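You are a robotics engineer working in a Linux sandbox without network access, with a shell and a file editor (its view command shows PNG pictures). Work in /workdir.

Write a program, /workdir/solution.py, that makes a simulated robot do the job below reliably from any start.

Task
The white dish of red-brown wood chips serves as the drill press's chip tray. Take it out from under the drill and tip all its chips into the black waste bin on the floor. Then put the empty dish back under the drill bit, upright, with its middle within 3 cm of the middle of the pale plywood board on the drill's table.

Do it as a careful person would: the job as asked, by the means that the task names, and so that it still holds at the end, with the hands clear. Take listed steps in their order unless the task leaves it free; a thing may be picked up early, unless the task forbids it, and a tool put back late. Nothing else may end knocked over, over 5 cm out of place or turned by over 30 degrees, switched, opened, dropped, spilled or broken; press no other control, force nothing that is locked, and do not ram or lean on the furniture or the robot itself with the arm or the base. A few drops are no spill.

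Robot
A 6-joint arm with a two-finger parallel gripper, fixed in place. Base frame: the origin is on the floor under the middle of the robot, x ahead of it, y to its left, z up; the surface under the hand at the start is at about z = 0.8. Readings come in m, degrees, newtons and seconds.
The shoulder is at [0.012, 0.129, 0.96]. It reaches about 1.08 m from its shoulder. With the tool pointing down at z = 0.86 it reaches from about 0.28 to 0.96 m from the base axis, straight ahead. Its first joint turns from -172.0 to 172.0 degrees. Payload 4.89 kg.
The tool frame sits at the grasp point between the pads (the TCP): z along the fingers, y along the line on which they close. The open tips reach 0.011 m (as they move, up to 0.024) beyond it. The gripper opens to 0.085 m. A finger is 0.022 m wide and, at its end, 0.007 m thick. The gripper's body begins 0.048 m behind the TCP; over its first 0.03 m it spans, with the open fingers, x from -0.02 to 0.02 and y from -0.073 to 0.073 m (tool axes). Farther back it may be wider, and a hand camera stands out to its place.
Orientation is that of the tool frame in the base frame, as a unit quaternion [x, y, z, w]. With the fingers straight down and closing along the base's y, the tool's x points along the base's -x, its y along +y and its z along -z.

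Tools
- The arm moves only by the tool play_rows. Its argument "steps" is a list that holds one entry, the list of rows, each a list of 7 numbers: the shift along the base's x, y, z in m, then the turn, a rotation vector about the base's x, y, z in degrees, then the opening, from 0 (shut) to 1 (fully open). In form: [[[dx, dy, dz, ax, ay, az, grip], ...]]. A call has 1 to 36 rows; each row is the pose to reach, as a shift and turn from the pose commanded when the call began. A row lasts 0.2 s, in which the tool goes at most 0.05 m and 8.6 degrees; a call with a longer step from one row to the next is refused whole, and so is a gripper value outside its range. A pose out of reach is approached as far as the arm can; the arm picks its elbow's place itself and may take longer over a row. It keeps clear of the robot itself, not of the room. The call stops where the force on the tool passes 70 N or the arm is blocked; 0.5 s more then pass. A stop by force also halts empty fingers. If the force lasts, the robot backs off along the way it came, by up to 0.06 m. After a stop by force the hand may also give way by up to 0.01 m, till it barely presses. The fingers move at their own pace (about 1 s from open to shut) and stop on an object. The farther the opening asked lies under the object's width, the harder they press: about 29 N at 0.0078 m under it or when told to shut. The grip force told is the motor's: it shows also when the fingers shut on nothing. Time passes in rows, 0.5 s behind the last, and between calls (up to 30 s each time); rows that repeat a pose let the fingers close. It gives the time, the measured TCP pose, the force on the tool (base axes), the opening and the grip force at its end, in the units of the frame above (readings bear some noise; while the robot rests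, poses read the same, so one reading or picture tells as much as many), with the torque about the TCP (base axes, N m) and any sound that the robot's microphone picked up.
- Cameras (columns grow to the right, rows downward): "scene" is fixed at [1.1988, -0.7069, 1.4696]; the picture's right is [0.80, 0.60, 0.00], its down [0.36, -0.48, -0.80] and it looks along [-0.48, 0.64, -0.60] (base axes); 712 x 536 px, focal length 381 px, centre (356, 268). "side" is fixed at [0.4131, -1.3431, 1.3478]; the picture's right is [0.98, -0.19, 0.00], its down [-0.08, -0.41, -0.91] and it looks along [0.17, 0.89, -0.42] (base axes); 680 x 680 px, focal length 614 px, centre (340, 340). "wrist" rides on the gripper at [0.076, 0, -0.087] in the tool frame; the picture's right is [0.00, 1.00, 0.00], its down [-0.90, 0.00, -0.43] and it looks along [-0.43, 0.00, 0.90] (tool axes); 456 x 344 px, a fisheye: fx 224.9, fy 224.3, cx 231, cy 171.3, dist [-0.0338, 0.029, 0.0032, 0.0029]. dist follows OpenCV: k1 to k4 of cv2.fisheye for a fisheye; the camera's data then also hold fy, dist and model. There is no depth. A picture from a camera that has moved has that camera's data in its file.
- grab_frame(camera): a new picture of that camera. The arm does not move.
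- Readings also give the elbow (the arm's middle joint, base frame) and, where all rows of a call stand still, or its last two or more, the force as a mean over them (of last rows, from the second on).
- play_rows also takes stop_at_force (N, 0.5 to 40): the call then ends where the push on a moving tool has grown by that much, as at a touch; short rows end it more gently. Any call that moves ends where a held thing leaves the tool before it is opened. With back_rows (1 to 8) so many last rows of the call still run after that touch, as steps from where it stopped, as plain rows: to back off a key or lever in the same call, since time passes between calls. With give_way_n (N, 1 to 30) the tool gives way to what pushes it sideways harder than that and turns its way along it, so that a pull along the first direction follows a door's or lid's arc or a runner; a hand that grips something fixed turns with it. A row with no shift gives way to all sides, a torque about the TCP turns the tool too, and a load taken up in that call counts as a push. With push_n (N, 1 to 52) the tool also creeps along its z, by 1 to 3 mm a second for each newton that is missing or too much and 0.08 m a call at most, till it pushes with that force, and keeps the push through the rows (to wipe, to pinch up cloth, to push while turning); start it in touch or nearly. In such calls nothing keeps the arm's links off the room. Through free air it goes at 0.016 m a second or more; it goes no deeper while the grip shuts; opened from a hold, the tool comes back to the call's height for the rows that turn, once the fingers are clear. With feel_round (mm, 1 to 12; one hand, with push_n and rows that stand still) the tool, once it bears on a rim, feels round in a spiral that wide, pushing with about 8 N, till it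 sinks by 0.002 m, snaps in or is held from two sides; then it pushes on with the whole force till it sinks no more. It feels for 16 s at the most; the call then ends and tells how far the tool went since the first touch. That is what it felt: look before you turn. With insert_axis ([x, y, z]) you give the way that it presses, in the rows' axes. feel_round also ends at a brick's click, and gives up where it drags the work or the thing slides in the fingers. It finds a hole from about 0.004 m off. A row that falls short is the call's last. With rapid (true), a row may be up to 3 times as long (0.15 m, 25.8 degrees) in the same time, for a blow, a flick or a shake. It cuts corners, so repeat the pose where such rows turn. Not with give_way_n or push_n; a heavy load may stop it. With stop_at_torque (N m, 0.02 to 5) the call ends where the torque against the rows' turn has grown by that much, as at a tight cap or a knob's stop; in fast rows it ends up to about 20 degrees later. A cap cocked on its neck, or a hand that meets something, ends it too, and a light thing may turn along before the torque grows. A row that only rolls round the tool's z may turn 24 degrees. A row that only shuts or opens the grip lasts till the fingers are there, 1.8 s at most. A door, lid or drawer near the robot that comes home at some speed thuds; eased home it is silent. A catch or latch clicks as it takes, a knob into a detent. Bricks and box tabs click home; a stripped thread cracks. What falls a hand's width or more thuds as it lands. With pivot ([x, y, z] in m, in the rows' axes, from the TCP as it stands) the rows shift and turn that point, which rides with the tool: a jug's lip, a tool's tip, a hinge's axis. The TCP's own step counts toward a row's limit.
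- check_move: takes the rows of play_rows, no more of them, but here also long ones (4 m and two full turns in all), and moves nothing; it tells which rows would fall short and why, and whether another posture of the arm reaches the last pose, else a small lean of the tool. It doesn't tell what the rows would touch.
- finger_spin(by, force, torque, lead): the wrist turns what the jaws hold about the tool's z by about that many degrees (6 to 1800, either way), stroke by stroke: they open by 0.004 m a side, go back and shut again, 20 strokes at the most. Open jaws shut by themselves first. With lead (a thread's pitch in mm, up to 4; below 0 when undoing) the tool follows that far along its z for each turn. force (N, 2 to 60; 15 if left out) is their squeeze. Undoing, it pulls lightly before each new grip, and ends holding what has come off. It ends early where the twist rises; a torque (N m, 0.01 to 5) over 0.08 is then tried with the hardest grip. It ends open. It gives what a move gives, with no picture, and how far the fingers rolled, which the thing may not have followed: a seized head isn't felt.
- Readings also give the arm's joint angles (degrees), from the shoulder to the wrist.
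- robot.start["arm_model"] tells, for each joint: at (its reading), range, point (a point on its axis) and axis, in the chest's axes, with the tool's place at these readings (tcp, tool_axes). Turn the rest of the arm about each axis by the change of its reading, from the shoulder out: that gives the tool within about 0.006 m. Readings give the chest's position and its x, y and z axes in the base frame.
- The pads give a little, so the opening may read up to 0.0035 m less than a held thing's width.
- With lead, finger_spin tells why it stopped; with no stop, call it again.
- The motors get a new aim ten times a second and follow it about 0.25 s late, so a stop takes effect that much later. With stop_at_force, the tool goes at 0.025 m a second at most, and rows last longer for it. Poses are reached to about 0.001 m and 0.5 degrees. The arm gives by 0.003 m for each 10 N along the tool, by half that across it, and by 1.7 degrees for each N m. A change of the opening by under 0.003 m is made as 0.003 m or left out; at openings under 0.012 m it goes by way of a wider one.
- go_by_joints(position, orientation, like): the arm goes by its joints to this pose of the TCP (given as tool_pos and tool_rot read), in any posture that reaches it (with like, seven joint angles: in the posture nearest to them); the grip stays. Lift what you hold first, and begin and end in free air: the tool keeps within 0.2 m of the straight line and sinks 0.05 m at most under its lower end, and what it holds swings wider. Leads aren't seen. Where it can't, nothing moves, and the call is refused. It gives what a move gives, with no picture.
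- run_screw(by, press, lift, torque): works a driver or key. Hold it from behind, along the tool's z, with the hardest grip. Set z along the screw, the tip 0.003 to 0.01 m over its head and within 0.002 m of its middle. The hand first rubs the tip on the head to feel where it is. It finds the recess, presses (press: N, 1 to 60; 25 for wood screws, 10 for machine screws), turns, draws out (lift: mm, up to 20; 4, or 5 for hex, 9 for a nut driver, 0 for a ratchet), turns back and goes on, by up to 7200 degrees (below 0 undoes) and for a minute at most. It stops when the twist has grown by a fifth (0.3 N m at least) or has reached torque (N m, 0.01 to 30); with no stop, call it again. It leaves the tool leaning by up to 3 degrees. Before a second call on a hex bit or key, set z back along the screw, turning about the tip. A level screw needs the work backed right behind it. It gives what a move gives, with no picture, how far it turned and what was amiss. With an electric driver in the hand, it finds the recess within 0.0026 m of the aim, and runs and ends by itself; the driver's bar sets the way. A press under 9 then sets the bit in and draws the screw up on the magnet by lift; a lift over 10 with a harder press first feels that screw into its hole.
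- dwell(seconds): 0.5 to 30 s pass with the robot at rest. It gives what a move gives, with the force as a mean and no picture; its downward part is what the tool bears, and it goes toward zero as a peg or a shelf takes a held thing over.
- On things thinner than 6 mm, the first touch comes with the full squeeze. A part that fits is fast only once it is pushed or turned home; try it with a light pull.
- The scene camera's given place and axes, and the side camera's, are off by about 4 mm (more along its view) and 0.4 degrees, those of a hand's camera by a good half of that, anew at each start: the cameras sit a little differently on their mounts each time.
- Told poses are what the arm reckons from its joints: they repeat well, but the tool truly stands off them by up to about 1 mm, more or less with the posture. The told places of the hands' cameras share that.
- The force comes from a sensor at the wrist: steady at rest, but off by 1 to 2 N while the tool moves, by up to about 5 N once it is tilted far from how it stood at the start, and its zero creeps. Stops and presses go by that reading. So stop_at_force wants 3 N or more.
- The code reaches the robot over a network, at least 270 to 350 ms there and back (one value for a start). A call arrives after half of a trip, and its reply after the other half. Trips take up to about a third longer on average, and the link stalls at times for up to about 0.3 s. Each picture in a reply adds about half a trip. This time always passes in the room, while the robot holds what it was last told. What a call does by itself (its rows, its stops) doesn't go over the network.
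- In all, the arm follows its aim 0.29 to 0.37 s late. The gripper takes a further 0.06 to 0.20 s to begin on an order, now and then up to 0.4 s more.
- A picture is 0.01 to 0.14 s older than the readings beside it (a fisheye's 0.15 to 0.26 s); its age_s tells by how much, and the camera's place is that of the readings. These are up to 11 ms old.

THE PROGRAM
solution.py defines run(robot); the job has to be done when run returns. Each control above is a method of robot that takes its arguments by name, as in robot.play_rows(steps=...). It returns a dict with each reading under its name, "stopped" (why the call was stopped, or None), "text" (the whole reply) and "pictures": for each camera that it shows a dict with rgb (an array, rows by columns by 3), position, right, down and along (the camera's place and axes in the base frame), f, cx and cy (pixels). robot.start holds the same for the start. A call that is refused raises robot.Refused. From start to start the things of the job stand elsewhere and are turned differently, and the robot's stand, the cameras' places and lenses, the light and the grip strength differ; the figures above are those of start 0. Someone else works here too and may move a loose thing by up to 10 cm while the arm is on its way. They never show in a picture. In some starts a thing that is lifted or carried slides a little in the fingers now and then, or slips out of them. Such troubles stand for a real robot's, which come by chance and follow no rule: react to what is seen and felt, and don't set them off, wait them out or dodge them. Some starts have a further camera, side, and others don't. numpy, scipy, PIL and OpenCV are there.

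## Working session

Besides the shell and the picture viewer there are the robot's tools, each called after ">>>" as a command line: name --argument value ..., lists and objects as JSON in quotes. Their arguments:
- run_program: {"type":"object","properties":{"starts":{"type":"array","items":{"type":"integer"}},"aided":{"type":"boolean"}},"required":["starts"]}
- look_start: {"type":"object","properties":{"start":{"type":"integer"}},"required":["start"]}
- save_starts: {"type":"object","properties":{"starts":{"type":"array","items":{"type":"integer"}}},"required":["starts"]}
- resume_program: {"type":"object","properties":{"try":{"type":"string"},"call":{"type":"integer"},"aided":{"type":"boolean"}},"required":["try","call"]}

Start 0 reads:
time_s: 0.0
tool_pos: [0.3093, 0.2348, 1.2995]
tool_rot: [0.0, 1.0, 0.0, 0.0]
contact_force: [0.0, 0.0, 0.0]
wrist_torque: [0.0, 0.0, 0.0]
width: 0.0851
grasp_force: 0.1
joint angles: [20.3, -18.4, 0.0, 81.3, 62.9, 90.0, 20.2]
elbow: [-0.0678, -0.0401, 1.3629]
chest position: [-0.0, -0.0, 0.9601]
chest axes: [[1.0, 0.0, 0.0], [0.0, 1.0, 0.0], [0.0, 0.0, 1.0]]
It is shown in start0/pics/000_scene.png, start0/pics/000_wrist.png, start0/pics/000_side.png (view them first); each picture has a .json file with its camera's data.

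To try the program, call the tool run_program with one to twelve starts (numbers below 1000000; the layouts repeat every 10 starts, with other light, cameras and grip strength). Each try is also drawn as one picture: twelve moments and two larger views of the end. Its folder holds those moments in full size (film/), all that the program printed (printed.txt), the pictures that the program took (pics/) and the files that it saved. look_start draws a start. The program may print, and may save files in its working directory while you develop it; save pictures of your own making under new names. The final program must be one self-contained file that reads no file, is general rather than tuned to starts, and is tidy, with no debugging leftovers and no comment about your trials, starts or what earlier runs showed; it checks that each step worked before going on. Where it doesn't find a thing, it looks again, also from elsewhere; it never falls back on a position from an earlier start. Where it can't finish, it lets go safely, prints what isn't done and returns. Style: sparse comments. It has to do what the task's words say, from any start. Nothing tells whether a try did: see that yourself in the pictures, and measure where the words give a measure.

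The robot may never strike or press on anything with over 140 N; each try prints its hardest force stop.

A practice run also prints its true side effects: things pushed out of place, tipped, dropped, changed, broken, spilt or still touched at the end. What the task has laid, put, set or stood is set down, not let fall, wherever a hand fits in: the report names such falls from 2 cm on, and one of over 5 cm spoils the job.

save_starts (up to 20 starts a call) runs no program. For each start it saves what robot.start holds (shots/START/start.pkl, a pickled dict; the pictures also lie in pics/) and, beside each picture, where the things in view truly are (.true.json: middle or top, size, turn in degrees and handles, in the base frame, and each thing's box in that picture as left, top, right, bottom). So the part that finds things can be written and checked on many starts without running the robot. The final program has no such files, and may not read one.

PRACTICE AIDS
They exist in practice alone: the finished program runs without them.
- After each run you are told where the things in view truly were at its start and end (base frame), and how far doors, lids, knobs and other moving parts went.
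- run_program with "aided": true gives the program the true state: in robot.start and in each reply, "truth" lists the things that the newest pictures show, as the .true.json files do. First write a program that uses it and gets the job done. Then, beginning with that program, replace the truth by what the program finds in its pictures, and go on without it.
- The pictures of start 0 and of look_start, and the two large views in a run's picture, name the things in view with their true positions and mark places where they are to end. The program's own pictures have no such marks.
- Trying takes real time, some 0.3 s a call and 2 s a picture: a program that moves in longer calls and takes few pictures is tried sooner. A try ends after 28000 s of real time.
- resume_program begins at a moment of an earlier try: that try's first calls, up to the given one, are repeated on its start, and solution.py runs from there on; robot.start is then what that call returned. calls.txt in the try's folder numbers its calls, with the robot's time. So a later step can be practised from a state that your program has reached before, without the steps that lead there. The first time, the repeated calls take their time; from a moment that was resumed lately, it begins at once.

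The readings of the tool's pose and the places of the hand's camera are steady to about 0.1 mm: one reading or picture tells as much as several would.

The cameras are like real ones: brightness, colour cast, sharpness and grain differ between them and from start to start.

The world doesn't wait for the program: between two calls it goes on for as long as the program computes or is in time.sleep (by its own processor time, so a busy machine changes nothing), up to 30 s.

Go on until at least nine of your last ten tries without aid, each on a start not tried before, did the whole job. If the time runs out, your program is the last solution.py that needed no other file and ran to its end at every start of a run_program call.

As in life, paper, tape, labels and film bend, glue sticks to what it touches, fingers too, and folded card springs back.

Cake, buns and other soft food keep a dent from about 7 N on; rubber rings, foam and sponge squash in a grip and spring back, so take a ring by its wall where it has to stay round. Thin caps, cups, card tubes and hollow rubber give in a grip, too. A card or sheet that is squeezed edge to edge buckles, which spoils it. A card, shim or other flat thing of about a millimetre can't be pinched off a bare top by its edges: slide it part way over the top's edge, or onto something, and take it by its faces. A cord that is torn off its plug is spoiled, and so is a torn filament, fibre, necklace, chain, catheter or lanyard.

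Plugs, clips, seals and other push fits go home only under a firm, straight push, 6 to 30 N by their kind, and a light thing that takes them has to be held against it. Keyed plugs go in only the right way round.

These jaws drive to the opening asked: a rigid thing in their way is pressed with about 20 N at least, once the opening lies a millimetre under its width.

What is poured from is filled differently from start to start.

```bash
cd /workdir; ls -laR . | head -50; cat start0/pics/*.json; nproc; python3 -c "import cv2,scipy,numpy;print(cv2.__version__,scipy.__version__,numpy.__version__)"
```

```text
.:
total 16
drwxr-xr-x  4 agent agent 4096 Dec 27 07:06 .
drwxr-xr-x 22 root  root  4096 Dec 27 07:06 ..
drwxr-xr-x  2 agent agent 4096 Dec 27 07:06 pics
drwxr-xr-x  3 agent agent 4096 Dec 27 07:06 start0

./pics:
total 8
drwxr-xr-x 2 agent agent 4096 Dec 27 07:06 .
drwxr-xr-x 4 agent agent 4096 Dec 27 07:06 ..

./start0:
total 12
drwxr-xr-x 3 agent agent 4096 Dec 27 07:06 .
drwxr-xr-x 4 agent agent 4096 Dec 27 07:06 ..
drwxr-xr-x 2 agent agent 4096 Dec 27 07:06 pics

./start0/pics:
total 1676
drwxr-xr-x 2 agent agent   4096 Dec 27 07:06 .
drwxr-xr-x 3 agent agent   4096 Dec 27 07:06 ..
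-rw-r--r-- 1 agent agent    198 Jan  1  1970 000_scene.json
-rw-r--r-- 1 agent agent 663379 Jan  1  1970 000_scene.png
-rw-r--r-- 1 agent agent    198 Jan  1  1970 000_side.json
-rw-r--r-- 1 agent agent 772318 Jan  1  1970 000_side.png
-rw-r--r-- 1 agent agent    269 Jan  1  1970 000_wrist.json
-rw-r--r-- 1 agent agent 255353 Jan  1  1970 000_wrist.png
{"position": [1.1988, -0.7069, 1.4696], "right": [0.7979, 0.6027, 0.0], "down": [0.3621, -0.4793, -0.7995], "along": [-0.4819, 0.6379, -0.6007], "f": 380.7, "cx": 356.0, "cy": 268.0, "age_s": 0.079}{"position": [0.4131, -1.3431, 1.3478], "right": [0.9816, -0.191, 0.0], "down": [-0.0806, -0.4144, -0.9065], "along": [0.1732, 0.8898, -0.4221], "f": 614.2, "cx": 340.0, "cy": 340.0, "age_s": 0.073}{"position": [0.2325, 0.2343, 1.3879], "right": [0.0008, 1.0, 0.0007], "down": [0.9032, -0.001, 0.4292], "along": [0.4292, 0.0002, -0.9032], "f": 224.9, "cx": 231.0, "cy": 171.3, "fy": 224.3, "dist": [-0.0338, 0.029, 0.0032, 0.0029], "model": "fisheye", "age_s": 0.177}2
4.12.0 1.16.1 2.3.5
```

View /workdir/start0/pics/000_scene.png

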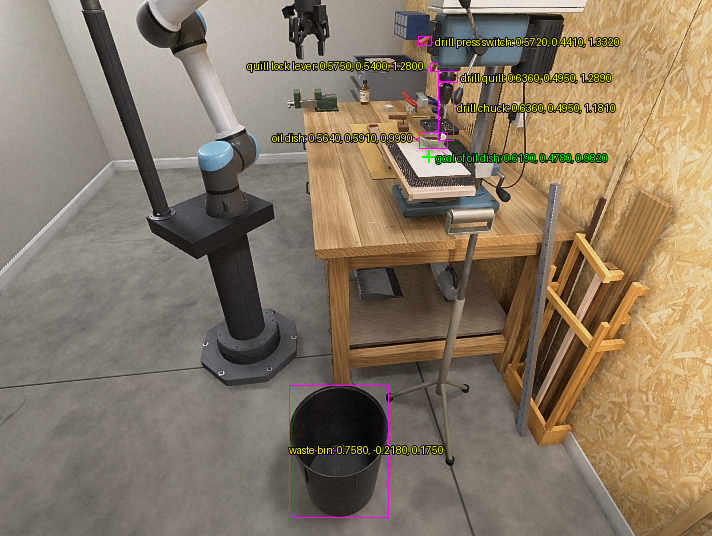

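View /workdir/start0/pics/000_wrist.png

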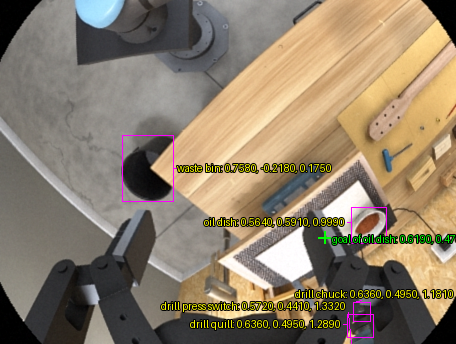

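View /workdir/start0/pics/000_side.png

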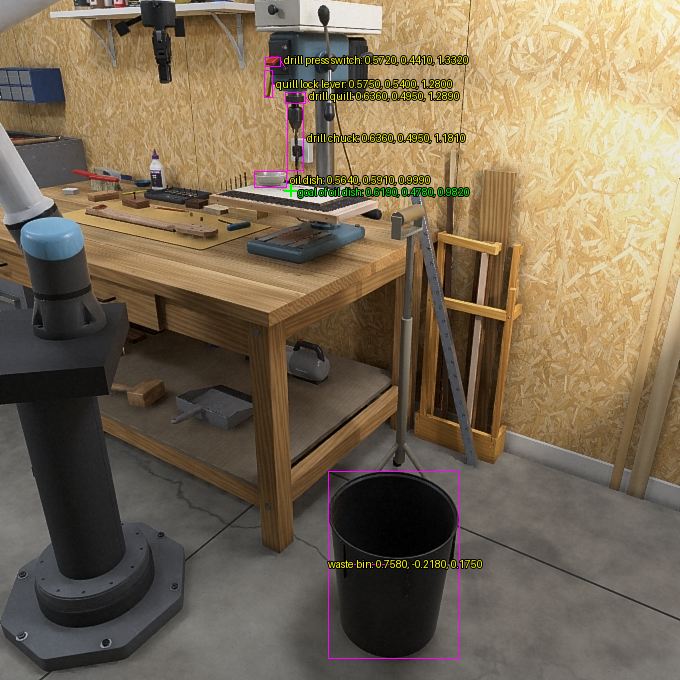

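>>> save_starts --starts '[0,1,2,3,4,5,6,7,8,9,10,11,12,13,14,15,16,17,18,19]'

```text
shots/0: start.pkl, pics/000_scene.true.json, pics/000_wrist.true.json, pics/000_side.true.json
shots/1: start.pkl, pics/000_scene.true.json, pics/000_wrist.true.json, pics/000_side.true.json
shots/2: start.pkl, pics/000_scene.true.json, pics/000_wrist.true.json, pics/000_side.true.json
shots/3: start.pkl, pics/000_scene.true.json, pics/000_wrist.true.json, pics/000_side.true.json
shots/4: start.pkl, pics/000_scene.true.json, pics/000_wrist.true.json, pics/000_side.true.json
shots/5: start.pkl, pics/000_scene.true.json, pics/000_wrist.true.json, pics/000_side.true.json
shots/6: start.pkl, pics/000_scene.true.json, pics/000_wrist.true.json, pics/000_side.true.json
shots/7: start.pkl, pics/000_scene.true.json, pics/000_wrist.true.json, pics/000_side.true.json
shots/8: start.pkl, pics/000_scene.true.json, pics/000_wrist.true.json, pics/000_side.true.json
shots/9: start.pkl, pics/000_scene.true.json, pics/000_wrist.true.json, pics/000_side.true.json
shots/10: start.pkl, pics/000_scene.true.json, pics/000_wrist.true.json, pics/000_side.true.json
shots/11: start.pkl, pics/000_scene.true.json, pics/000_wrist.true.json, pics/000_side.true.json
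shots/12: start.pkl, pics/000_scene.true.json, pics/000_wrist.true.json, pics/000_side.true.json
shots/13: start.pkl, pics/000_scene.true.json, pics/000_wrist.true.json, pics/000_side.true.json
shots/14: start.pkl, pics/000_scene.true.json, pics/000_wrist.true.json, pics/000_side.true.json
shots/15: start.pkl, pics/000_scene.true.json, pics/000_wrist.true.json, pics/000_side.true.json
shots/16: start.pkl, pics/000_scene.true.json, pics/000_wrist.true.json, pics/000_side.true.json
shots/17: start.pkl, pics/000_scene.true.json, pics/000_wrist.true.json, pics/000_side.true.json
shots/18: start.pkl, pics/000_scene.true.json, pics/000_wrist.true.json, pics/000_side.true.json
shots/19: start.pkl, pics/000_scene.true.json, pics/000_wrist.true.json, pics/000_side.true.json
```

```bash
cd /workdir; ls -R shots/0; cat shots/0/pics/*.true.json; echo; python3 -c "
import pickle,numpy as np
d=pickle.load(open('shots/0/start.pkl','rb'))
for k,v in d.items():
    if k=='pictures':
        for c,p in v.items():
            print(c,{a:(b if a!='rgb' else b.shape) for a,b in p.items()})
    else: print(k,v)
"
```

```text
shots/0:
pics
start.pkl

shots/0/pics:
000_scene.json
000_scene.png
000_scene.true.json
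000_side.json
000_side.png
000_side.true.json
000_wrist.json
000_wrist.png
000_wrist.true.json
{"time_s": 0.0, "things": [{"name": "oil dish", "centre": [0.564, 0.591, 0.999], "size": [0.1, 0.098, 0.034], "yaw": -45.0, "tilt": 0, "foot_top_z": [0.982, 1.016], "box": [419, 132, 447, 148]}, {"name": "waste bin", "centre": [0.758, -0.218, 0.175], "size": [0.312, 0.312, 0.351], "yaw": -62.0, "tilt": 0, "foot_top_z": [0.0, 0.351], "box": [289, 385, 388, 517]}, {"name": "plywood backer board", "top": [0.619, 0.478, 0.982], "size": [0.3, 0.16], "yaw": -45.0}, {"name": "drill press switch", "centre": [0.572, 0.441, 1.332], "handles": [[0.567, 0.435, 1.328]], "moves": "turns", "axis": [-0.71, 0.71, 0.0], "pivot": [0.583, 0.452, 1.339], "now": -25.0, "shut_open": [-25.0, 25.0], "box": [418, 36, 431, 45]}, {"name": "quill lock lever", "centre": [0.575, 0.54, 1.28], "handles": [[0.565, 0.537, 1.255]], "moves": "turns", "axis": [0.71, -0.71, 0.0], "pivot": [0.595, 0.529, 1.297], "now": 70.0, "shut_open": [0.0, 70.0], "box": [430, 63, 437, 71]}, {"name": "drill quill", "centre": [0.636, 0.495, 1.289], "moves": "slides", "axis": [0.0, 0.0, -1.0], "now": 0.0, "shut_open": [0.0, 0.06], "box": [438, 71, 457, 82]}, {"name": "drill chuck", "centre": [0.636, 0.495, 1.181], "moves": "turns", "axis": [0.0, 0.0, -1.0], "pivot": [0.636, 0.495, 1.188], "now": 0.0, "shut_open": [0.0, 360.0], "box": [438, 81, 453, 140]}]}{"time_s": 0.0, "things": [{"name": "oil dish", "centre": [0.564, 0.591, 0.999], "size": [0.1, 0.098, 0.034], "yaw": -45.0, "tilt": 0, "foot_top_z": [0.982, 1.016], "box": [254, 171, 286, 187]}, {"name": "waste bin", "centre": [0.758, -0.218, 0.175], "size": [0.312, 0.312, 0.351], "yaw": -62.0, "tilt": 0, "foot_top_z": [0.0, 0.351], "box": [328, 471, 459, 658]}, {"name": "plywood backer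 board", "top": [0.619, 0.478, 0.982], "size": [0.3, 0.16], "yaw": -45.0}, {"name": "drill press switch", "centre": [0.572, 0.441, 1.332], "handles": [[0.567, 0.435, 1.328]], "moves": "turns", "axis": [-0.71, 0.71, 0.0], "pivot": [0.583, 0.452, 1.339], "now": -25.0, "shut_open": [-25.0, 25.0], "box": [265, 57, 280, 66]}, {"name": "quill lock lever", "centre": [0.575, 0.54, 1.28], "handles": [[0.565, 0.537, 1.255]], "moves": "turns", "axis": [0.71, -0.71, 0.0], "pivot": [0.595, 0.529, 1.297], "now": 70.0, "shut_open": [0.0, 70.0], "box": [264, 70, 272, 97]}, {"name": "drill quill", "centre": [0.636, 0.495, 1.289], "moves": "slides", "axis": [0.0, 0.0, -1.0], "now": 0.0, "shut_open": [0.0, 0.06], "box": [285, 92, 305, 103]}, {"name": "drill chuck", "centre": [0.636, 0.495, 1.181], "moves": "turns", "axis": [0.0, 0.0, -1.0], "pivot": [0.636, 0.495, 1.188], "now": 0.0, "shut_open": [0.0, 360.0], "box": [287, 103, 303, 170]}]}{"time_s": 0.0, "things": [{"name": "oil dish", "centre": [0.564, 0.591, 0.999], "size": [0.1, 0.098, 0.034], "yaw": -45.0, "tilt": 0, "foot_top_z": [0.982, 1.016], "box": [351, 207, 386, 243]}, {"name": "waste bin", "centre": [0.758, -0.218, 0.175], "size": [0.312, 0.312, 0.351], "yaw": -62.0, "tilt": 0, "foot_top_z": [0.0, 0.351], "box": [122, 135, 173, 201]}, {"name": "plywood backer board", "top": [0.619, 0.478, 0.982], "size": [0.3, 0.16], "yaw": -45.0}, {"name": "drill press switch", "centre": [0.572, 0.441, 1.332], "handles": [[0.567, 0.435, 1.328]], "moves": "turns", "axis": [-0.71, 0.71, 0.0], "pivot": [0.583, 0.452, 1.339], "now": -25.0, "shut_open": [-25.0, 25.0], "box": [352, 355, 383, 382]}, {"name": "quill lock lever", "centre": [0.575, 0.54, 1.28], "handles": [[0.565, 0.537, 1.255]], "moves": "turns", "axis": [0.71, -0.71, 0.0], "pivot": [0.595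, 0.529, 1.297], "now": 70.0, "shut_open": [0.0, 70.0]}, {"name": "drill quill", "centre": [0.636, 0.495, 1.289], "moves": "slides", "axis": [0.0, 0.0, -1.0], "now": 0.0, "shut_open": [0.0, 0.06], "box": [347, 314, 373, 337]}, {"name": "drill chuck", "centre": [0.636, 0.495, 1.181], "moves": "turns", "axis": [0.0, 0.0, -1.0], "pivot": [0.636, 0.495, 1.188], "now": 0.0, "shut_open": [0.0, 360.0], "box": [353, 302, 370, 321]}]}
stopped None
text time_s: 0.0
tool_pos: [0.3093, 0.2348, 1.2995]
tool_rot: [0.0, 1.0, 0.0, 0.0]
contact_force: [0.0, 0.0, 0.0]
wrist_torque: [0.0, 0.0, 0.0]
width: 0.0851
grasp_force: 0.1
joint angles: [20.3, -18.4, 0.0, 81.3, 62.9, 90.0, 20.2]
elbow: [-0.0678, -0.0401, 1.3629]
chest position: [-0.0, -0.0, 0.9601]
chest axes: [[1.0, 0.0, 0.0], [0.0, 1.0, 0.0], [0.0, 0.0, 1.0]]
time_s 0.0
tool_pos [0.3093, 0.2348, 1.2995]
tool_rot [0.0, 1.0, 0.0, 0.0]
contact_force [0.0, 0.0, 0.0]
wrist_torque [0.0, 0.0, 0.0]
width 0.0851
grasp_force 0.1
joint angles [20.3, -18.4, 0.0, 81.3, 62.9, 90.0, 20.2]
elbow [-0.0678, -0.0401, 1.3629]
chest position [-0.0, -0.0, 0.9601]
chest axes [[1.0, 0.0, 0.0], [0.0, 1.0, 0.0], [0.0, 0.0, 1.0]]
scene {'position': array([ 1.1988, -0.7069,  1.4696]), 'right': array([0.7979, 0.6027, 0.    ]), 'down': array([ 0.3621, -0.4793, -0.7995]), 'along': array([-0.4819,  0.6379, -0.6007]), 'f': 380.7, 'cx': 356.0, 'cy': 268.0, 'age_s': 0.079, 'rgb': (536, 712, 3)}
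wrist {'position': array([0.2325, 0.2343, 1.3879]), 'right': array([8.e-04, 1.e+00, 7.e-04]), 'down': array([ 0.9032, -0.001 ,  0.4292]), 'along': array([ 4.292e-01,  2.000e-04, -9.032e-01]), 'f': 224.9, 'cx': 231.0, 'cy': 171.3, 'fy': 224.3, 'dist': array([-0.0338,  0.029 ,  0.0032,  0.0029]), 'model': 'fisheye', 'age_s': 0.177, 'rgb': (344, 456, 3)}
side {'position': array([ 0.4131, -1.3431,  1.3478]), 'right': array([ 0.9816, -0.191 ,  0.    ]), 'down': array([-0.0806, -0.4144, -0.9065]), 'along': array([ 0.1732,  0.8898, -0.4221]), 'f': 614.2, 'cx': 340.0, 'cy': 340.0, 'age_s': 0.073, 'rgb': (680, 680, 3)}
arm_model {'at': [20.26, -18.37, 0.0, 81.31, 62.92, 90.0, 20.24], 'range': [[-170.0, 170.0], [-95.0, 112.0], [0.0, 0.0], [2.0, 164.0], [-66.0, 273.0], [-170.0, 170.0], [-175.0, 175.0]], 'point': [[0.06, 0.0, 0.0], [0.0122, 0.1295, 0.0], [0.0122, 0.1295, 0.0], [-0.0681, -0.0398, 0.4034], [0.2594, 0.0811, 0.5817], [0.2155, 0.2002, 0.5817], [0.3093, 0.2348, 0.4817]], 'axis': [[0.0, 0.0, 1.0], [-0.3462, 0.9381, 0.0], [0.0, 0.0, 0.0], [-0.3462, 0.9381, 0.0], [0.3462, -0.9381, 0.0], [-0.9381, -0.3462, 0.0003], [-0.0003, -0.0001, -1.0]], 'slides': [False, False, False, False, False, False, False], 'tcp': [0.3092, 0.2348, 0.3396], 'tool_axes': [[-1.0, -0.0004, 0.0003], [-0.0004, 1.0, -0.0001], [-0.0003, -0.0001, -1.0]]}
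```

```bash
cd /workdir; cat > summ.py <<'E'
import pickle,json,numpy as np,sys,glob
for s in range(20):
    d=pickle.load(open(f'shots/{s}/start.pkl','rb'))
    T={}
    for f in glob.glob(f'shots/{s}/pics/*.true.json'):
        for t in json.load(open(f))['things']: T[t['name']]=t
    print(s,'tool',d['tool_pos'],d['tool_rot'],d['joint angles'],'chest',d['chest position'],list(d['pictures']))
    for n in T:
        t=T[n]
        if n in('drill quill','quill lock lever'): continue
        print('    ',n,t.get('centre',t.get('top')),t.get('size'),t.get('yaw'))
    for c,p in d['pictures'].items(): print('      ',c,p['position'],p['along'],p['f'],p['rgb'].shape)
E
python3 summ.py
```

```text
0 tool [0.3093, 0.2348, 1.2995] [0.0, 1.0, 0.0, 0.0] [20.3, -18.4, 0.0, 81.3, 62.9, 90.0, 20.2] chest [-0.0, -0.0, 0.9601] ['scene', 'wrist', 'side']
     oil dish [0.564, 0.591, 0.999] [0.1, 0.098, 0.034] -45.0
     waste bin [0.758, -0.218, 0.175] [0.312, 0.312, 0.351] -62.0
     plywood backer board [0.619, 0.478, 0.982] [0.3, 0.16] -45.0
     drill press switch [0.572, 0.441, 1.332] None None
     drill chuck [0.636, 0.495, 1.181] None None
       scene [ 1.1988 -0.7069  1.4696] [-0.4819  0.6379 -0.6007] 380.7 (536, 712, 3)
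       wrist [0.2325 0.2343 1.3879] [ 4.292e-01  2.000e-04 -9.032e-01] 224.9 (344, 456, 3)
       side [ 0.4131 -1.3431  1.3478] [ 0.1732  0.8898 -0.4221] 614.2 (680, 680, 3)
1 tool [0.1266, 0.3669, 1.2968] [0.0, 1.0, 0.0, 0.0] [58.6, -14.5, 0.0, 79.3, 64.7, 90.0, 58.6] chest [0.0, 0.0001, 0.96] ['scene', 'wrist', 'side']
     oil dish [0.021, 0.698, 0.999] [0.1, 0.098, 0.034] 0.0
     waste bin [0.836, 0.269, 0.175] [0.312, 0.312, 0.351] -111.0
     plywood backer board [0.05, 0.726, 0.982] [0.3, 0.16] 0.0
     drill press switch [0.043, 0.667, 1.332] None None
     drill chuck [0.05, 0.75, 1.181] None None
     feed handle [0.156, 0.8, 1.327] None None
       scene [-0.4126  0.5655  1.5817] [ 0.7047 -0.0358 -0.7086] 673.8 (536, 712, 3)
       wrist [0.0514 0.3659 1.3846] [ 0.4294  0.0023 -0.9031] 224.9 (344, 456, 3)
       side [ 1.1678 -0.531   1.0872] [-0.498   0.7854 -0.3676] 460.0 (680, 680, 3)
2 tool [0.4325, 0.1946, 1.256] [0.0, 1.0, 0.0, 0.0] [9.0, -10.2, 0.0, 82.4, 72.2, 90.0, 9.0] chest [-0.0002, -0.0, 0.9601] ['scene', 'wrist', 'side']
     oil dish [0.768, 0.447, 0.999] [0.1, 0.098, 0.034] 52.0
     waste bin [0.81, -0.182, 0.175] [0.312, 0.312, 0.351] -146.0
     plywood backer board [0.726, 0.513, 0.982] [0.3, 0.16] -45.0
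     drill press switch [0.679, 0.476, 1.332] None None
       scene [ 1.4555 -0.2014  1.5695] [-0.6432  0.303  -0.7032] 388.6 (536, 712, 3)
       wrist [0.3571 0.1949 1.3435] [ 4.306e-01  5.000e-04 -9.026e-01] 224.9 (344, 456, 3)
       side [ 0.7498 -1.0205  0.9439] [ 0.0189  0.9627 -0.2701] 469.1 (680, 680, 3)
3 tool [0.5107, -0.124, 1.1981] [-0.001, 1.0, -0.001, 0.0] [-32.1, -5.4, 0.0, 87.1, 81.7, 90.0, -32.1] chest [-0.0, 0.0, 0.9601] ['scene', 'wrist', 'side']
     oil dish [0.68, 0.572, 0.999] [0.1, 0.098, 0.034] -102.0
     waste bin [0.734, -0.341, 0.175] [0.312, 0.312, 0.351] -66.0
     plywood backer board [0.725, 0.514, 0.982] [0.3, 0.16] -45.0
       scene [ 0.8664 -0.9342  1.5134] [-0.1802  0.7659 -0.6172] 395.6 (536, 712, 3)
       wrist [ 0.4354 -0.1237  1.2859] [ 0.4312  0.     -0.9022] 224.9 (344, 456, 3)
       side [-0.2739  0.7829  0.971 ] [ 0.8238 -0.5604 -0.0854] 545.2 (680, 680, 3)
4 tool [0.5513, 0.0992, 1.1982] [-0.001, 1.0, 0.0, 0.0] [-4.1, -0.7, 0.0, 82.6, 81.9, 90.0, -4.1] chest [-0.0, -0.0001, 0.9601] ['scene', 'wrist', 'side']
     oil dish [0.614, 0.442, 0.999] [0.1, 0.098, 0.034] 133.0
     waste bin [0.621, -0.387, 0.175] [0.312, 0.312, 0.351] 123.0
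     plywood backer board [0.619, 0.478, 0.982] [0.3, 0.16] -45.0
     drill press switch [0.572, 0.441, 1.332] None None
     drill chuck [0.636, 0.495, 1.181] None None
     feed handle [0.747, 0.456, 1.327] None None
     support roller [0.893, 0.208, 0.962] None None
     plywood board [0.62, 0.477, 0.978] [0.323, 0.172, 0.009] -45.0
       scene [ 1.2305 -0.4489  1.6617] [-0.5529  0.3914 -0.7356] 388.0 (536, 712, 3)
       wrist [0.4764 0.0999 1.286 ] [ 4.307e-01 -3.000e-04 -9.025e-01] 224.9 (344, 456, 3)
       side [ 0.8184 -1.0961  1.2246] [-0.2501  0.8636 -0.4377] 487.0 (680, 680, 3)
5 tool [0.4684, 0.3081, 1.1961] [0.0, 1.0, 0.0, -0.001] [21.8, 0.7, 0.0, 81.5, 82.1, 90.0, 21.9] chest [-0.0001, -0.0, 0.9601] ['scene', 'wrist', 'side']
     oil dish [0.644, 0.639, 0.999] [0.1, 0.098, 0.034] 64.0
     waste bin [0.762, -0.106, 0.175] [0.312, 0.312, 0.351] -102.0
     plywood backer board [0.69, 0.549, 0.982] [0.3, 0.16] -45.0
     drill press switch [0.643, 0.512, 1.332] None None
     drill chuck [0.707, 0.566, 1.181] None None
     plywood board [0.691, 0.548, 0.978] [0.323, 0.172, 0.009] -45.0
     grip mat [0.707, 0.544, 0.972] None None
     drill press table [0.708, 0.557, 0.954] None None
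     feed handle [0.817, 0.526, 1.327] None None
       scene [ 0.9919 -0.5214  1.6934] [-0.2887  0.6072 -0.7402] 404.8 (536, 712, 3)
       wrist [0.3923 0.3075 1.2839] [ 4.300e-01  3.000e-04 -9.028e-01] 224.9 (344, 456, 3)
       side [ 0.9288 -0.9702  1.1137] [-0.1639  0.9083 -0.3848] 532.9 (680, 680, 3)
6 tool [0.3751, -0.1, 1.2942] [-0.001, 1.0, -0.001, 0.001] [-41.5, -20.3, 0.0, 83.4, 63.2, 90.0, -41.6] chest [0.0001, -0.0, 0.9599] ['scene', 'wrist', 'side']
     oil dish [0.702, 0.475, 0.999] [0.1, 0.098, 0.034] -84.0
     waste bin [0.61, -0.323, 0.175] [0.312, 0.312, 0.351] -5.0
     plywood backer board [0.655, 0.514, 0.982] [0.3, 0.16] -45.0
       scene [ 1.311  -0.3931  1.6372] [-0.5821  0.3871 -0.7151] 394.1 (536, 712, 3)
       wrist [ 0.3002 -0.1001  1.3819] [ 4.315e-01  6.000e-04 -9.022e-01] 224.9 (344, 456, 3)
       side [ 0.8283 -1.1718  0.9326] [-0.2272  0.9504 -0.2123] 476.8 (680, 680, 3)
7 tool [0.2069, 0.426, 1.232] [-0.001, 1.0, 0.0, 0.0] [53.7, -6.9, 0.0, 83.3, 76.4, 90.1, 53.7] chest [0.0, -0.0002, 0.9601] ['scene', 'wrist', 'side']
     oil dish [0.654, 0.568, 0.999] [0.1, 0.098, 0.034] -135.0
     waste bin [0.665, -0.124, 0.175] [0.312, 0.312, 0.351] 160.0
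     plywood backer board [0.69, 0.478, 0.982] [0.3, 0.16] -45.0
     drill press switch [0.643, 0.441, 1.332] None None
       scene [ 1.3232 -0.5512  1.2909] [-0.6217  0.599  -0.5047] 386.0 (536, 712, 3)
       wrist [0.1317 0.4262 1.3197] [ 0.4317 -0.001  -0.902 ] 224.9 (344, 456, 3)
       side [ 0.5234 -0.9379  1.1292] [ 0.143   0.8969 -0.4184] 466.6 (680, 680, 3)
8 tool [0.2696, 0.4511, 1.2196] [0.0, 1.0, 0.0, 0.0] [49.4, -0.7, 0.0, 79.4, 78.7, 90.0, 49.5] chest [0.0, -0.0, 0.96] ['scene', 'wrist', 'side']
     oil dish [0.473, 0.692, 0.999] [0.1, 0.098, 0.034] -81.0
     waste bin [0.834, -0.124, 0.175] [0.312, 0.312, 0.351] -118.0
     plywood backer board [0.478, 0.69, 0.982] [0.3, 0.16] -45.0
     drill press switch [0.431, 0.653, 1.332] None None
     drill chuck [0.495, 0.707, 1.181] None None
     plywood board [0.479, 0.689, 0.978] [0.323, 0.172, 0.009] -45.0
     grip mat [0.495, 0.686, 0.972] None None
     feed handle [0.605, 0.667, 1.327] None None
     drill press table [0.496, 0.699, 0.954] None None
       scene [ 1.1633 -0.495   1.5577] [-0.4682  0.5503 -0.6913] 349.1 (536, 712, 3)
       wrist [0.1939 0.4519 1.3076] [ 4.309e-01 -5.000e-04 -9.024e-01] 224.9 (344, 456, 3)
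       side [-0.8503  0.6463  1.0488] [ 0.9649 -0.2176 -0.147 ] 776.3 (680, 680, 3)
9 tool [0.4844, -0.1771, 1.2119] [-0.001, 1.0, 0.0, 0.0] [-39.6, -6.2, 0.0, 85.6, 79.5, 90.0, -39.6] chest [0.0001, -0.0, 0.9599] ['scene', 'wrist', 'side']
     oil dish [0.745, 0.487, 0.999] [0.1, 0.098, 0.034] -30.0
     waste bin [0.869, -0.471, 0.175] [0.312, 0.312, 0.351] -89.0
     plywood backer board [0.761, 0.478, 0.982] [0.3, 0.16] -45.0
       scene [ 0.8995 -0.7916  1.7708] [-0.1605  0.612  -0.7744] 376.6 (536, 712, 3)
       wrist [ 0.4093 -0.1767  1.2998] [ 0.4301  0.0027 -0.9028] 224.9 (344, 456, 3)
       side [ 0.3984 -1.2416  1.0421] [ 0.3473  0.8638 -0.3651] 485.8 (680, 680, 3)
10 tool [0.4554, 0.1323, 1.237] [0.0, 1.0, 0.0, -0.001] [-0.2, -11.3, 0.0, 86.2, 74.8, 90.0, -0.2] chest [-0.0001, 0.0001, 0.9601] ['scene', 'wrist', 'side']
     oil dish [0.564, 0.591, 0.999] [0.1, 0.098, 0.034] -45.0
     waste bin [0.758, -0.217, 0.175] [0.312, 0.312, 0.351] -62.0
     plywood backer board [0.619, 0.478, 0.982] [0.3, 0.16] -45.0
     drill press switch [0.572, 0.441, 1.332] None None
     drill chuck [0.636, 0.495, 1.181] None None
     feed handle [0.747, 0.456, 1.327] None None
       scene [ 0.9625 -0.7795  2.0052] [-0.2287  0.5938 -0.7714] 512.3 (536, 712, 3)
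       wrist [0.3802 0.1333 1.3253] [ 4.279e-01  4.000e-04 -9.038e-01] 224.9 (344, 456, 3)
       side [ 0.9253 -1.0737  0.9633] [-0.1845  0.9434 -0.2757] 508.9 (680, 680, 3)
11 tool [0.1517, 0.4164, 1.2184] [0.0, 1.0, 0.0, 0.0] [59.3, -10.6, 0.0, 88.5, 77.8, 90.0, 59.3] chest [0.0, 0.0001, 0.9599] ['scene', 'wrist', 'side']
     oil dish [0.021, 0.698, 0.999] [0.1, 0.098, 0.034] 0.0
     waste bin [0.836, 0.269, 0.175] [0.312, 0.312, 0.351] -111.0
     plywood backer board [0.05, 0.726, 0.982] [0.3, 0.16] 0.0
     drill press switch [0.043, 0.667, 1.332] None None
     drill chuck [0.05, 0.75, 1.181] None None
     feed handle [0.156, 0.8, 1.327] None None
     plywood board [0.051, 0.726, 0.978] [0.323, 0.172, 0.009] 0.0
     grip mat [0.065, 0.735, 0.972] None None
     drill press table [0.056, 0.745, 0.954] None None
       scene [-0.5731  0.3047  1.9202] [ 0.6223  0.1291 -0.7721] 736.3 (536, 712, 3)
       wrist [0.0759 0.4172 1.306 ] [ 4.286e-01 -5.000e-04 -9.035e-01] 224.9 (344, 456, 3)
       side [ 1.3018 -0.3573  1.2032] [-0.6058  0.6607 -0.4433] 469.8 (680, 680, 3)
12 tool [0.2378, 0.361, 1.2786] [0.0, 1.0, 0.0, 0.001] [44.3, -11.6, 0.0, 80.1, 68.5, 90.0, 44.3] chest [0.0, -0.0, 0.9601] ['scene', 'wrist', 'side']
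     oil dish [0.768, 0.447, 0.999] [0.1, 0.098, 0.034] 52.0
     waste bin [0.81, -0.182, 0.175] [0.312, 0.312, 0.351] -146.0
     plywood backer board [0.726, 0.513, 0.982] [0.3, 0.16] -45.0
       scene [ 0.8191 -0.6175  1.6571] [-0.1824  0.6664 -0.723 ] 395.1 (536, 712, 3)
       wrist [0.1619 0.3618 1.3664] [ 4.304e-01 -8.000e-04 -9.027e-01] 224.9 (344, 456, 3)
       side [ 1.3204 -0.8308  1.0521] [-0.5433  0.7829 -0.3032] 503.0 (680, 680, 3)
13 tool [0.4143, 0.2807, 1.2273] [0.0, 1.0, 0.0, 0.0] [21.1, -6.8, 0.0, 83.9, 77.1, 90.0, 21.2] chest [0.0, -0.0001, 0.9601] ['scene', 'wrist', 'side']
     oil dish [0.68, 0.571, 0.999] [0.1, 0.098, 0.034] -102.0
     waste bin [0.734, -0.341, 0.175] [0.312, 0.312, 0.351] -66.0
     plywood backer board [0.725, 0.513, 0.982] [0.3, 0.16] -45.0
     drill press switch [0.679, 0.476, 1.332] None None
     drill chuck [0.742, 0.53, 1.181] None None
       scene [-0.2199  0.4496  1.4844] [ 0.8392 -0.2722 -0.4708] 568.3 (536, 712, 3)
       wrist [0.3393 0.2808 1.3154] [ 0.4313 -0.0028 -0.9022] 224.9 (344, 456, 3)
       side [ 0.5854 -1.5422  1.0285] [ 0.1128  0.956  -0.2708] 661.7 (680, 680, 3)
14 tool [0.4687, 0.0657, 1.2225] [-0.002, 1.0, -0.001, 0.002] [-9.7, -12.4, 0.0, 89.2, 77.1, 90.0, -9.9] chest [0.0001, -0.0001, 0.9599] ['scene', 'wrist', 'side']
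     oil dish [0.615, 0.442, 0.999] [0.1, 0.098, 0.034] 133.0
     waste bin [0.621, -0.387, 0.175] [0.312, 0.312, 0.351] 123.0
     plywood backer board [0.62, 0.478, 0.982] [0.3, 0.16] -45.0
     drill press switch [0.572, 0.441, 1.332] None None
       scene [ 1.1488 -0.6336  1.6092] [-0.4915  0.5222 -0.697 ] 375.0 (536, 712, 3)
       wrist [0.3926 0.0646 1.3104] [ 0.4337  0.0012 -0.901 ] 224.9 (344, 456, 3)
       side [ 0.7243 -1.1684  1.0698] [-0.135   0.9249 -0.3554] 483.8 (680, 680, 3)
15 tool [0.2547, 0.3998, 1.2563] [0.0, 1.0, 0.0, 0.0] [46.5, -6.8, 0.0, 79.6, 72.8, 90.0, 46.5] chest [0.0, -0.0, 0.9599] ['scene', 'wrist', 'side']
     oil dish [0.644, 0.639, 0.999] [0.1, 0.098, 0.034] 64.0
     waste bin [0.762, -0.106, 0.175] [0.312, 0.312, 0.351] -102.0
     plywood backer board [0.69, 0.549, 0.982] [0.3, 0.16] -45.0
     drill press switch [0.643, 0.512, 1.332] None None
       scene [-0.0504  0.4668  1.6433] [ 0.6827 -0.1419 -0.7168] 610.2 (536, 712, 3)
       wrist [0.1782 0.4002 1.3443] [ 4.308e-01  5.000e-04 -9.024e-01] 224.9 (344, 456, 3)
       side [-0.6405  0.8289  1.2048] [ 0.8821 -0.3953 -0.2562] 756.4 (680, 680, 3)
16 tool [0.4744, 0.0142, 1.2347] [0.0, 1.0, 0.0, 0.0] [-16.9, -11.8, 0.0, 86.9, 75.1, 90.0, -16.9] chest [-0.0, 0.0001, 0.9599] ['scene', 'wrist', 'side']
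     oil dish [0.702, 0.475, 0.999] [0.1, 0.098, 0.034] -84.0
     waste bin [0.61, -0.323, 0.175] [0.312, 0.312, 0.351] -5.0
     plywood backer board [0.655, 0.514, 0.982] [0.3, 0.16] -45.0
       scene [ 1.0939 -0.4954  1.7297] [-0.4268  0.4611 -0.778 ] 389.0 (536, 712, 3)
       wrist [0.3978 0.0144 1.3226] [ 4.298e-01  1.000e-04 -9.030e-01] 224.9 (344, 456, 3)
       side [ 0.7872 -1.1675  0.9962] [-0.1803  0.9388 -0.2935] 508.9 (680, 680, 3)
17 tool [0.5889, -0.0065, 1.1938] [-0.002, 1.0, 0.0, 0.0] [-15.4, 3.1, 0.0, 79.3, 82.4, 90.0, -15.6] chest [-0.0, -0.0, 0.9603] ['scene', 'wrist', 'side']
     oil dish [0.654, 0.568, 0.999] [0.1, 0.098, 0.034] -135.0
     waste bin [0.665, -0.124, 0.175] [0.312, 0.312, 0.351] 160.0
     plywood backer board [0.69, 0.478, 0.982] [0.3, 0.16] -45.0
       scene [-0.0289  0.5171  1.634 ] [ 0.6485 -0.2476 -0.7198] 626.6 (536, 712, 3)
       wrist [ 0.5131 -0.0059  1.2821] [ 4.305e-01 -4.000e-04 -9.026e-01] 224.9 (344, 456, 3)
       side [-0.5011  1.0134  1.237 ] [ 0.7773 -0.5653 -0.2762] 762.6 (680, 680, 3)
18 tool [0.5169, -0.0078, 1.2505] [0.002, 1.0, -0.001, 0.0] [-18.0, -5.3, 0.0, 79.1, 73.8, 90.1, -17.8] chest [0.0001, -0.0, 0.96] ['scene', 'wrist', 'side']
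     oil dish [0.473, 0.692, 0.999] [0.1, 0.098, 0.034] -81.0
     waste bin [0.834, -0.124, 0.175] [0.312, 0.312, 0.351] -118.0
     plywood backer board [0.478, 0.69, 0.982] [0.3, 0.16] -45.0
       scene [-0.4437  1.1354  2.1066] [ 0.5815 -0.4669 -0.6662] 736.3 (536, 712, 3)
       wrist [ 0.4416 -0.0073  1.3383] [ 0.4289 -0.003  -0.9034] 224.9 (344, 456, 3)
       side [-0.4219  0.8031  0.9293] [ 0.9053 -0.4239 -0.0286] 548.9 (680, 680, 3)
19 tool [0.4718, -0.3021, 1.2541] [-0.001, 1.0, 0.0, 0.0] [-51.5, 2.3, 0.0, 71.2, 73.5, 90.0, -51.6] chest [-0.0, 0.0002, 0.9599] ['scene', 'wrist', 'side']
     oil dish [0.745, 0.487, 0.999] [0.1, 0.098, 0.034] -30.0
     waste bin [0.869, -0.471, 0.175] [0.312, 0.312, 0.351] -89.0
     plywood backer board [0.761, 0.478, 0.982] [0.3, 0.16] -45.0
       scene [ 1.6548 -0.0893  1.637 ] [-0.7078  0.1006 -0.6993] 408.6 (536, 712, 3)
       wrist [ 0.3958 -0.3014  1.3425] [ 0.431   0.001  -0.9023] 224.9 (344, 456, 3)
       side [ 0.7954 -1.2509  1.2002] [-0.0105  0.8995 -0.4368] 488.4 (680, 680, 3)
```

```bash
cd /workdir; cat > mont.py <<'E'
import cv2,numpy as np
for cam in ['scene','wrist','side']:
  for k,rng in enumerate([range(0,6),range(6,12)]):
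    ims=[]
    for s in rng:
        im=cv2.imread(f'shots/{s}/pics/000_{cam}.png')
        if im is None: im=np.zeros((10,10,3),np.uint8)
        im=cv2.resize(im,(660,500))
        cv2.putText(im,str(s),(10,30),0,1,(0,0,255),2)
        ims.append(im)
    cv2.imwrite(f'pics/m_{cam}{k}.png',np.vstack([np.hstack(ims[:3]),np.hstack(ims[3:])]))
E
python3 mont.py
```

```text
(no output)
```

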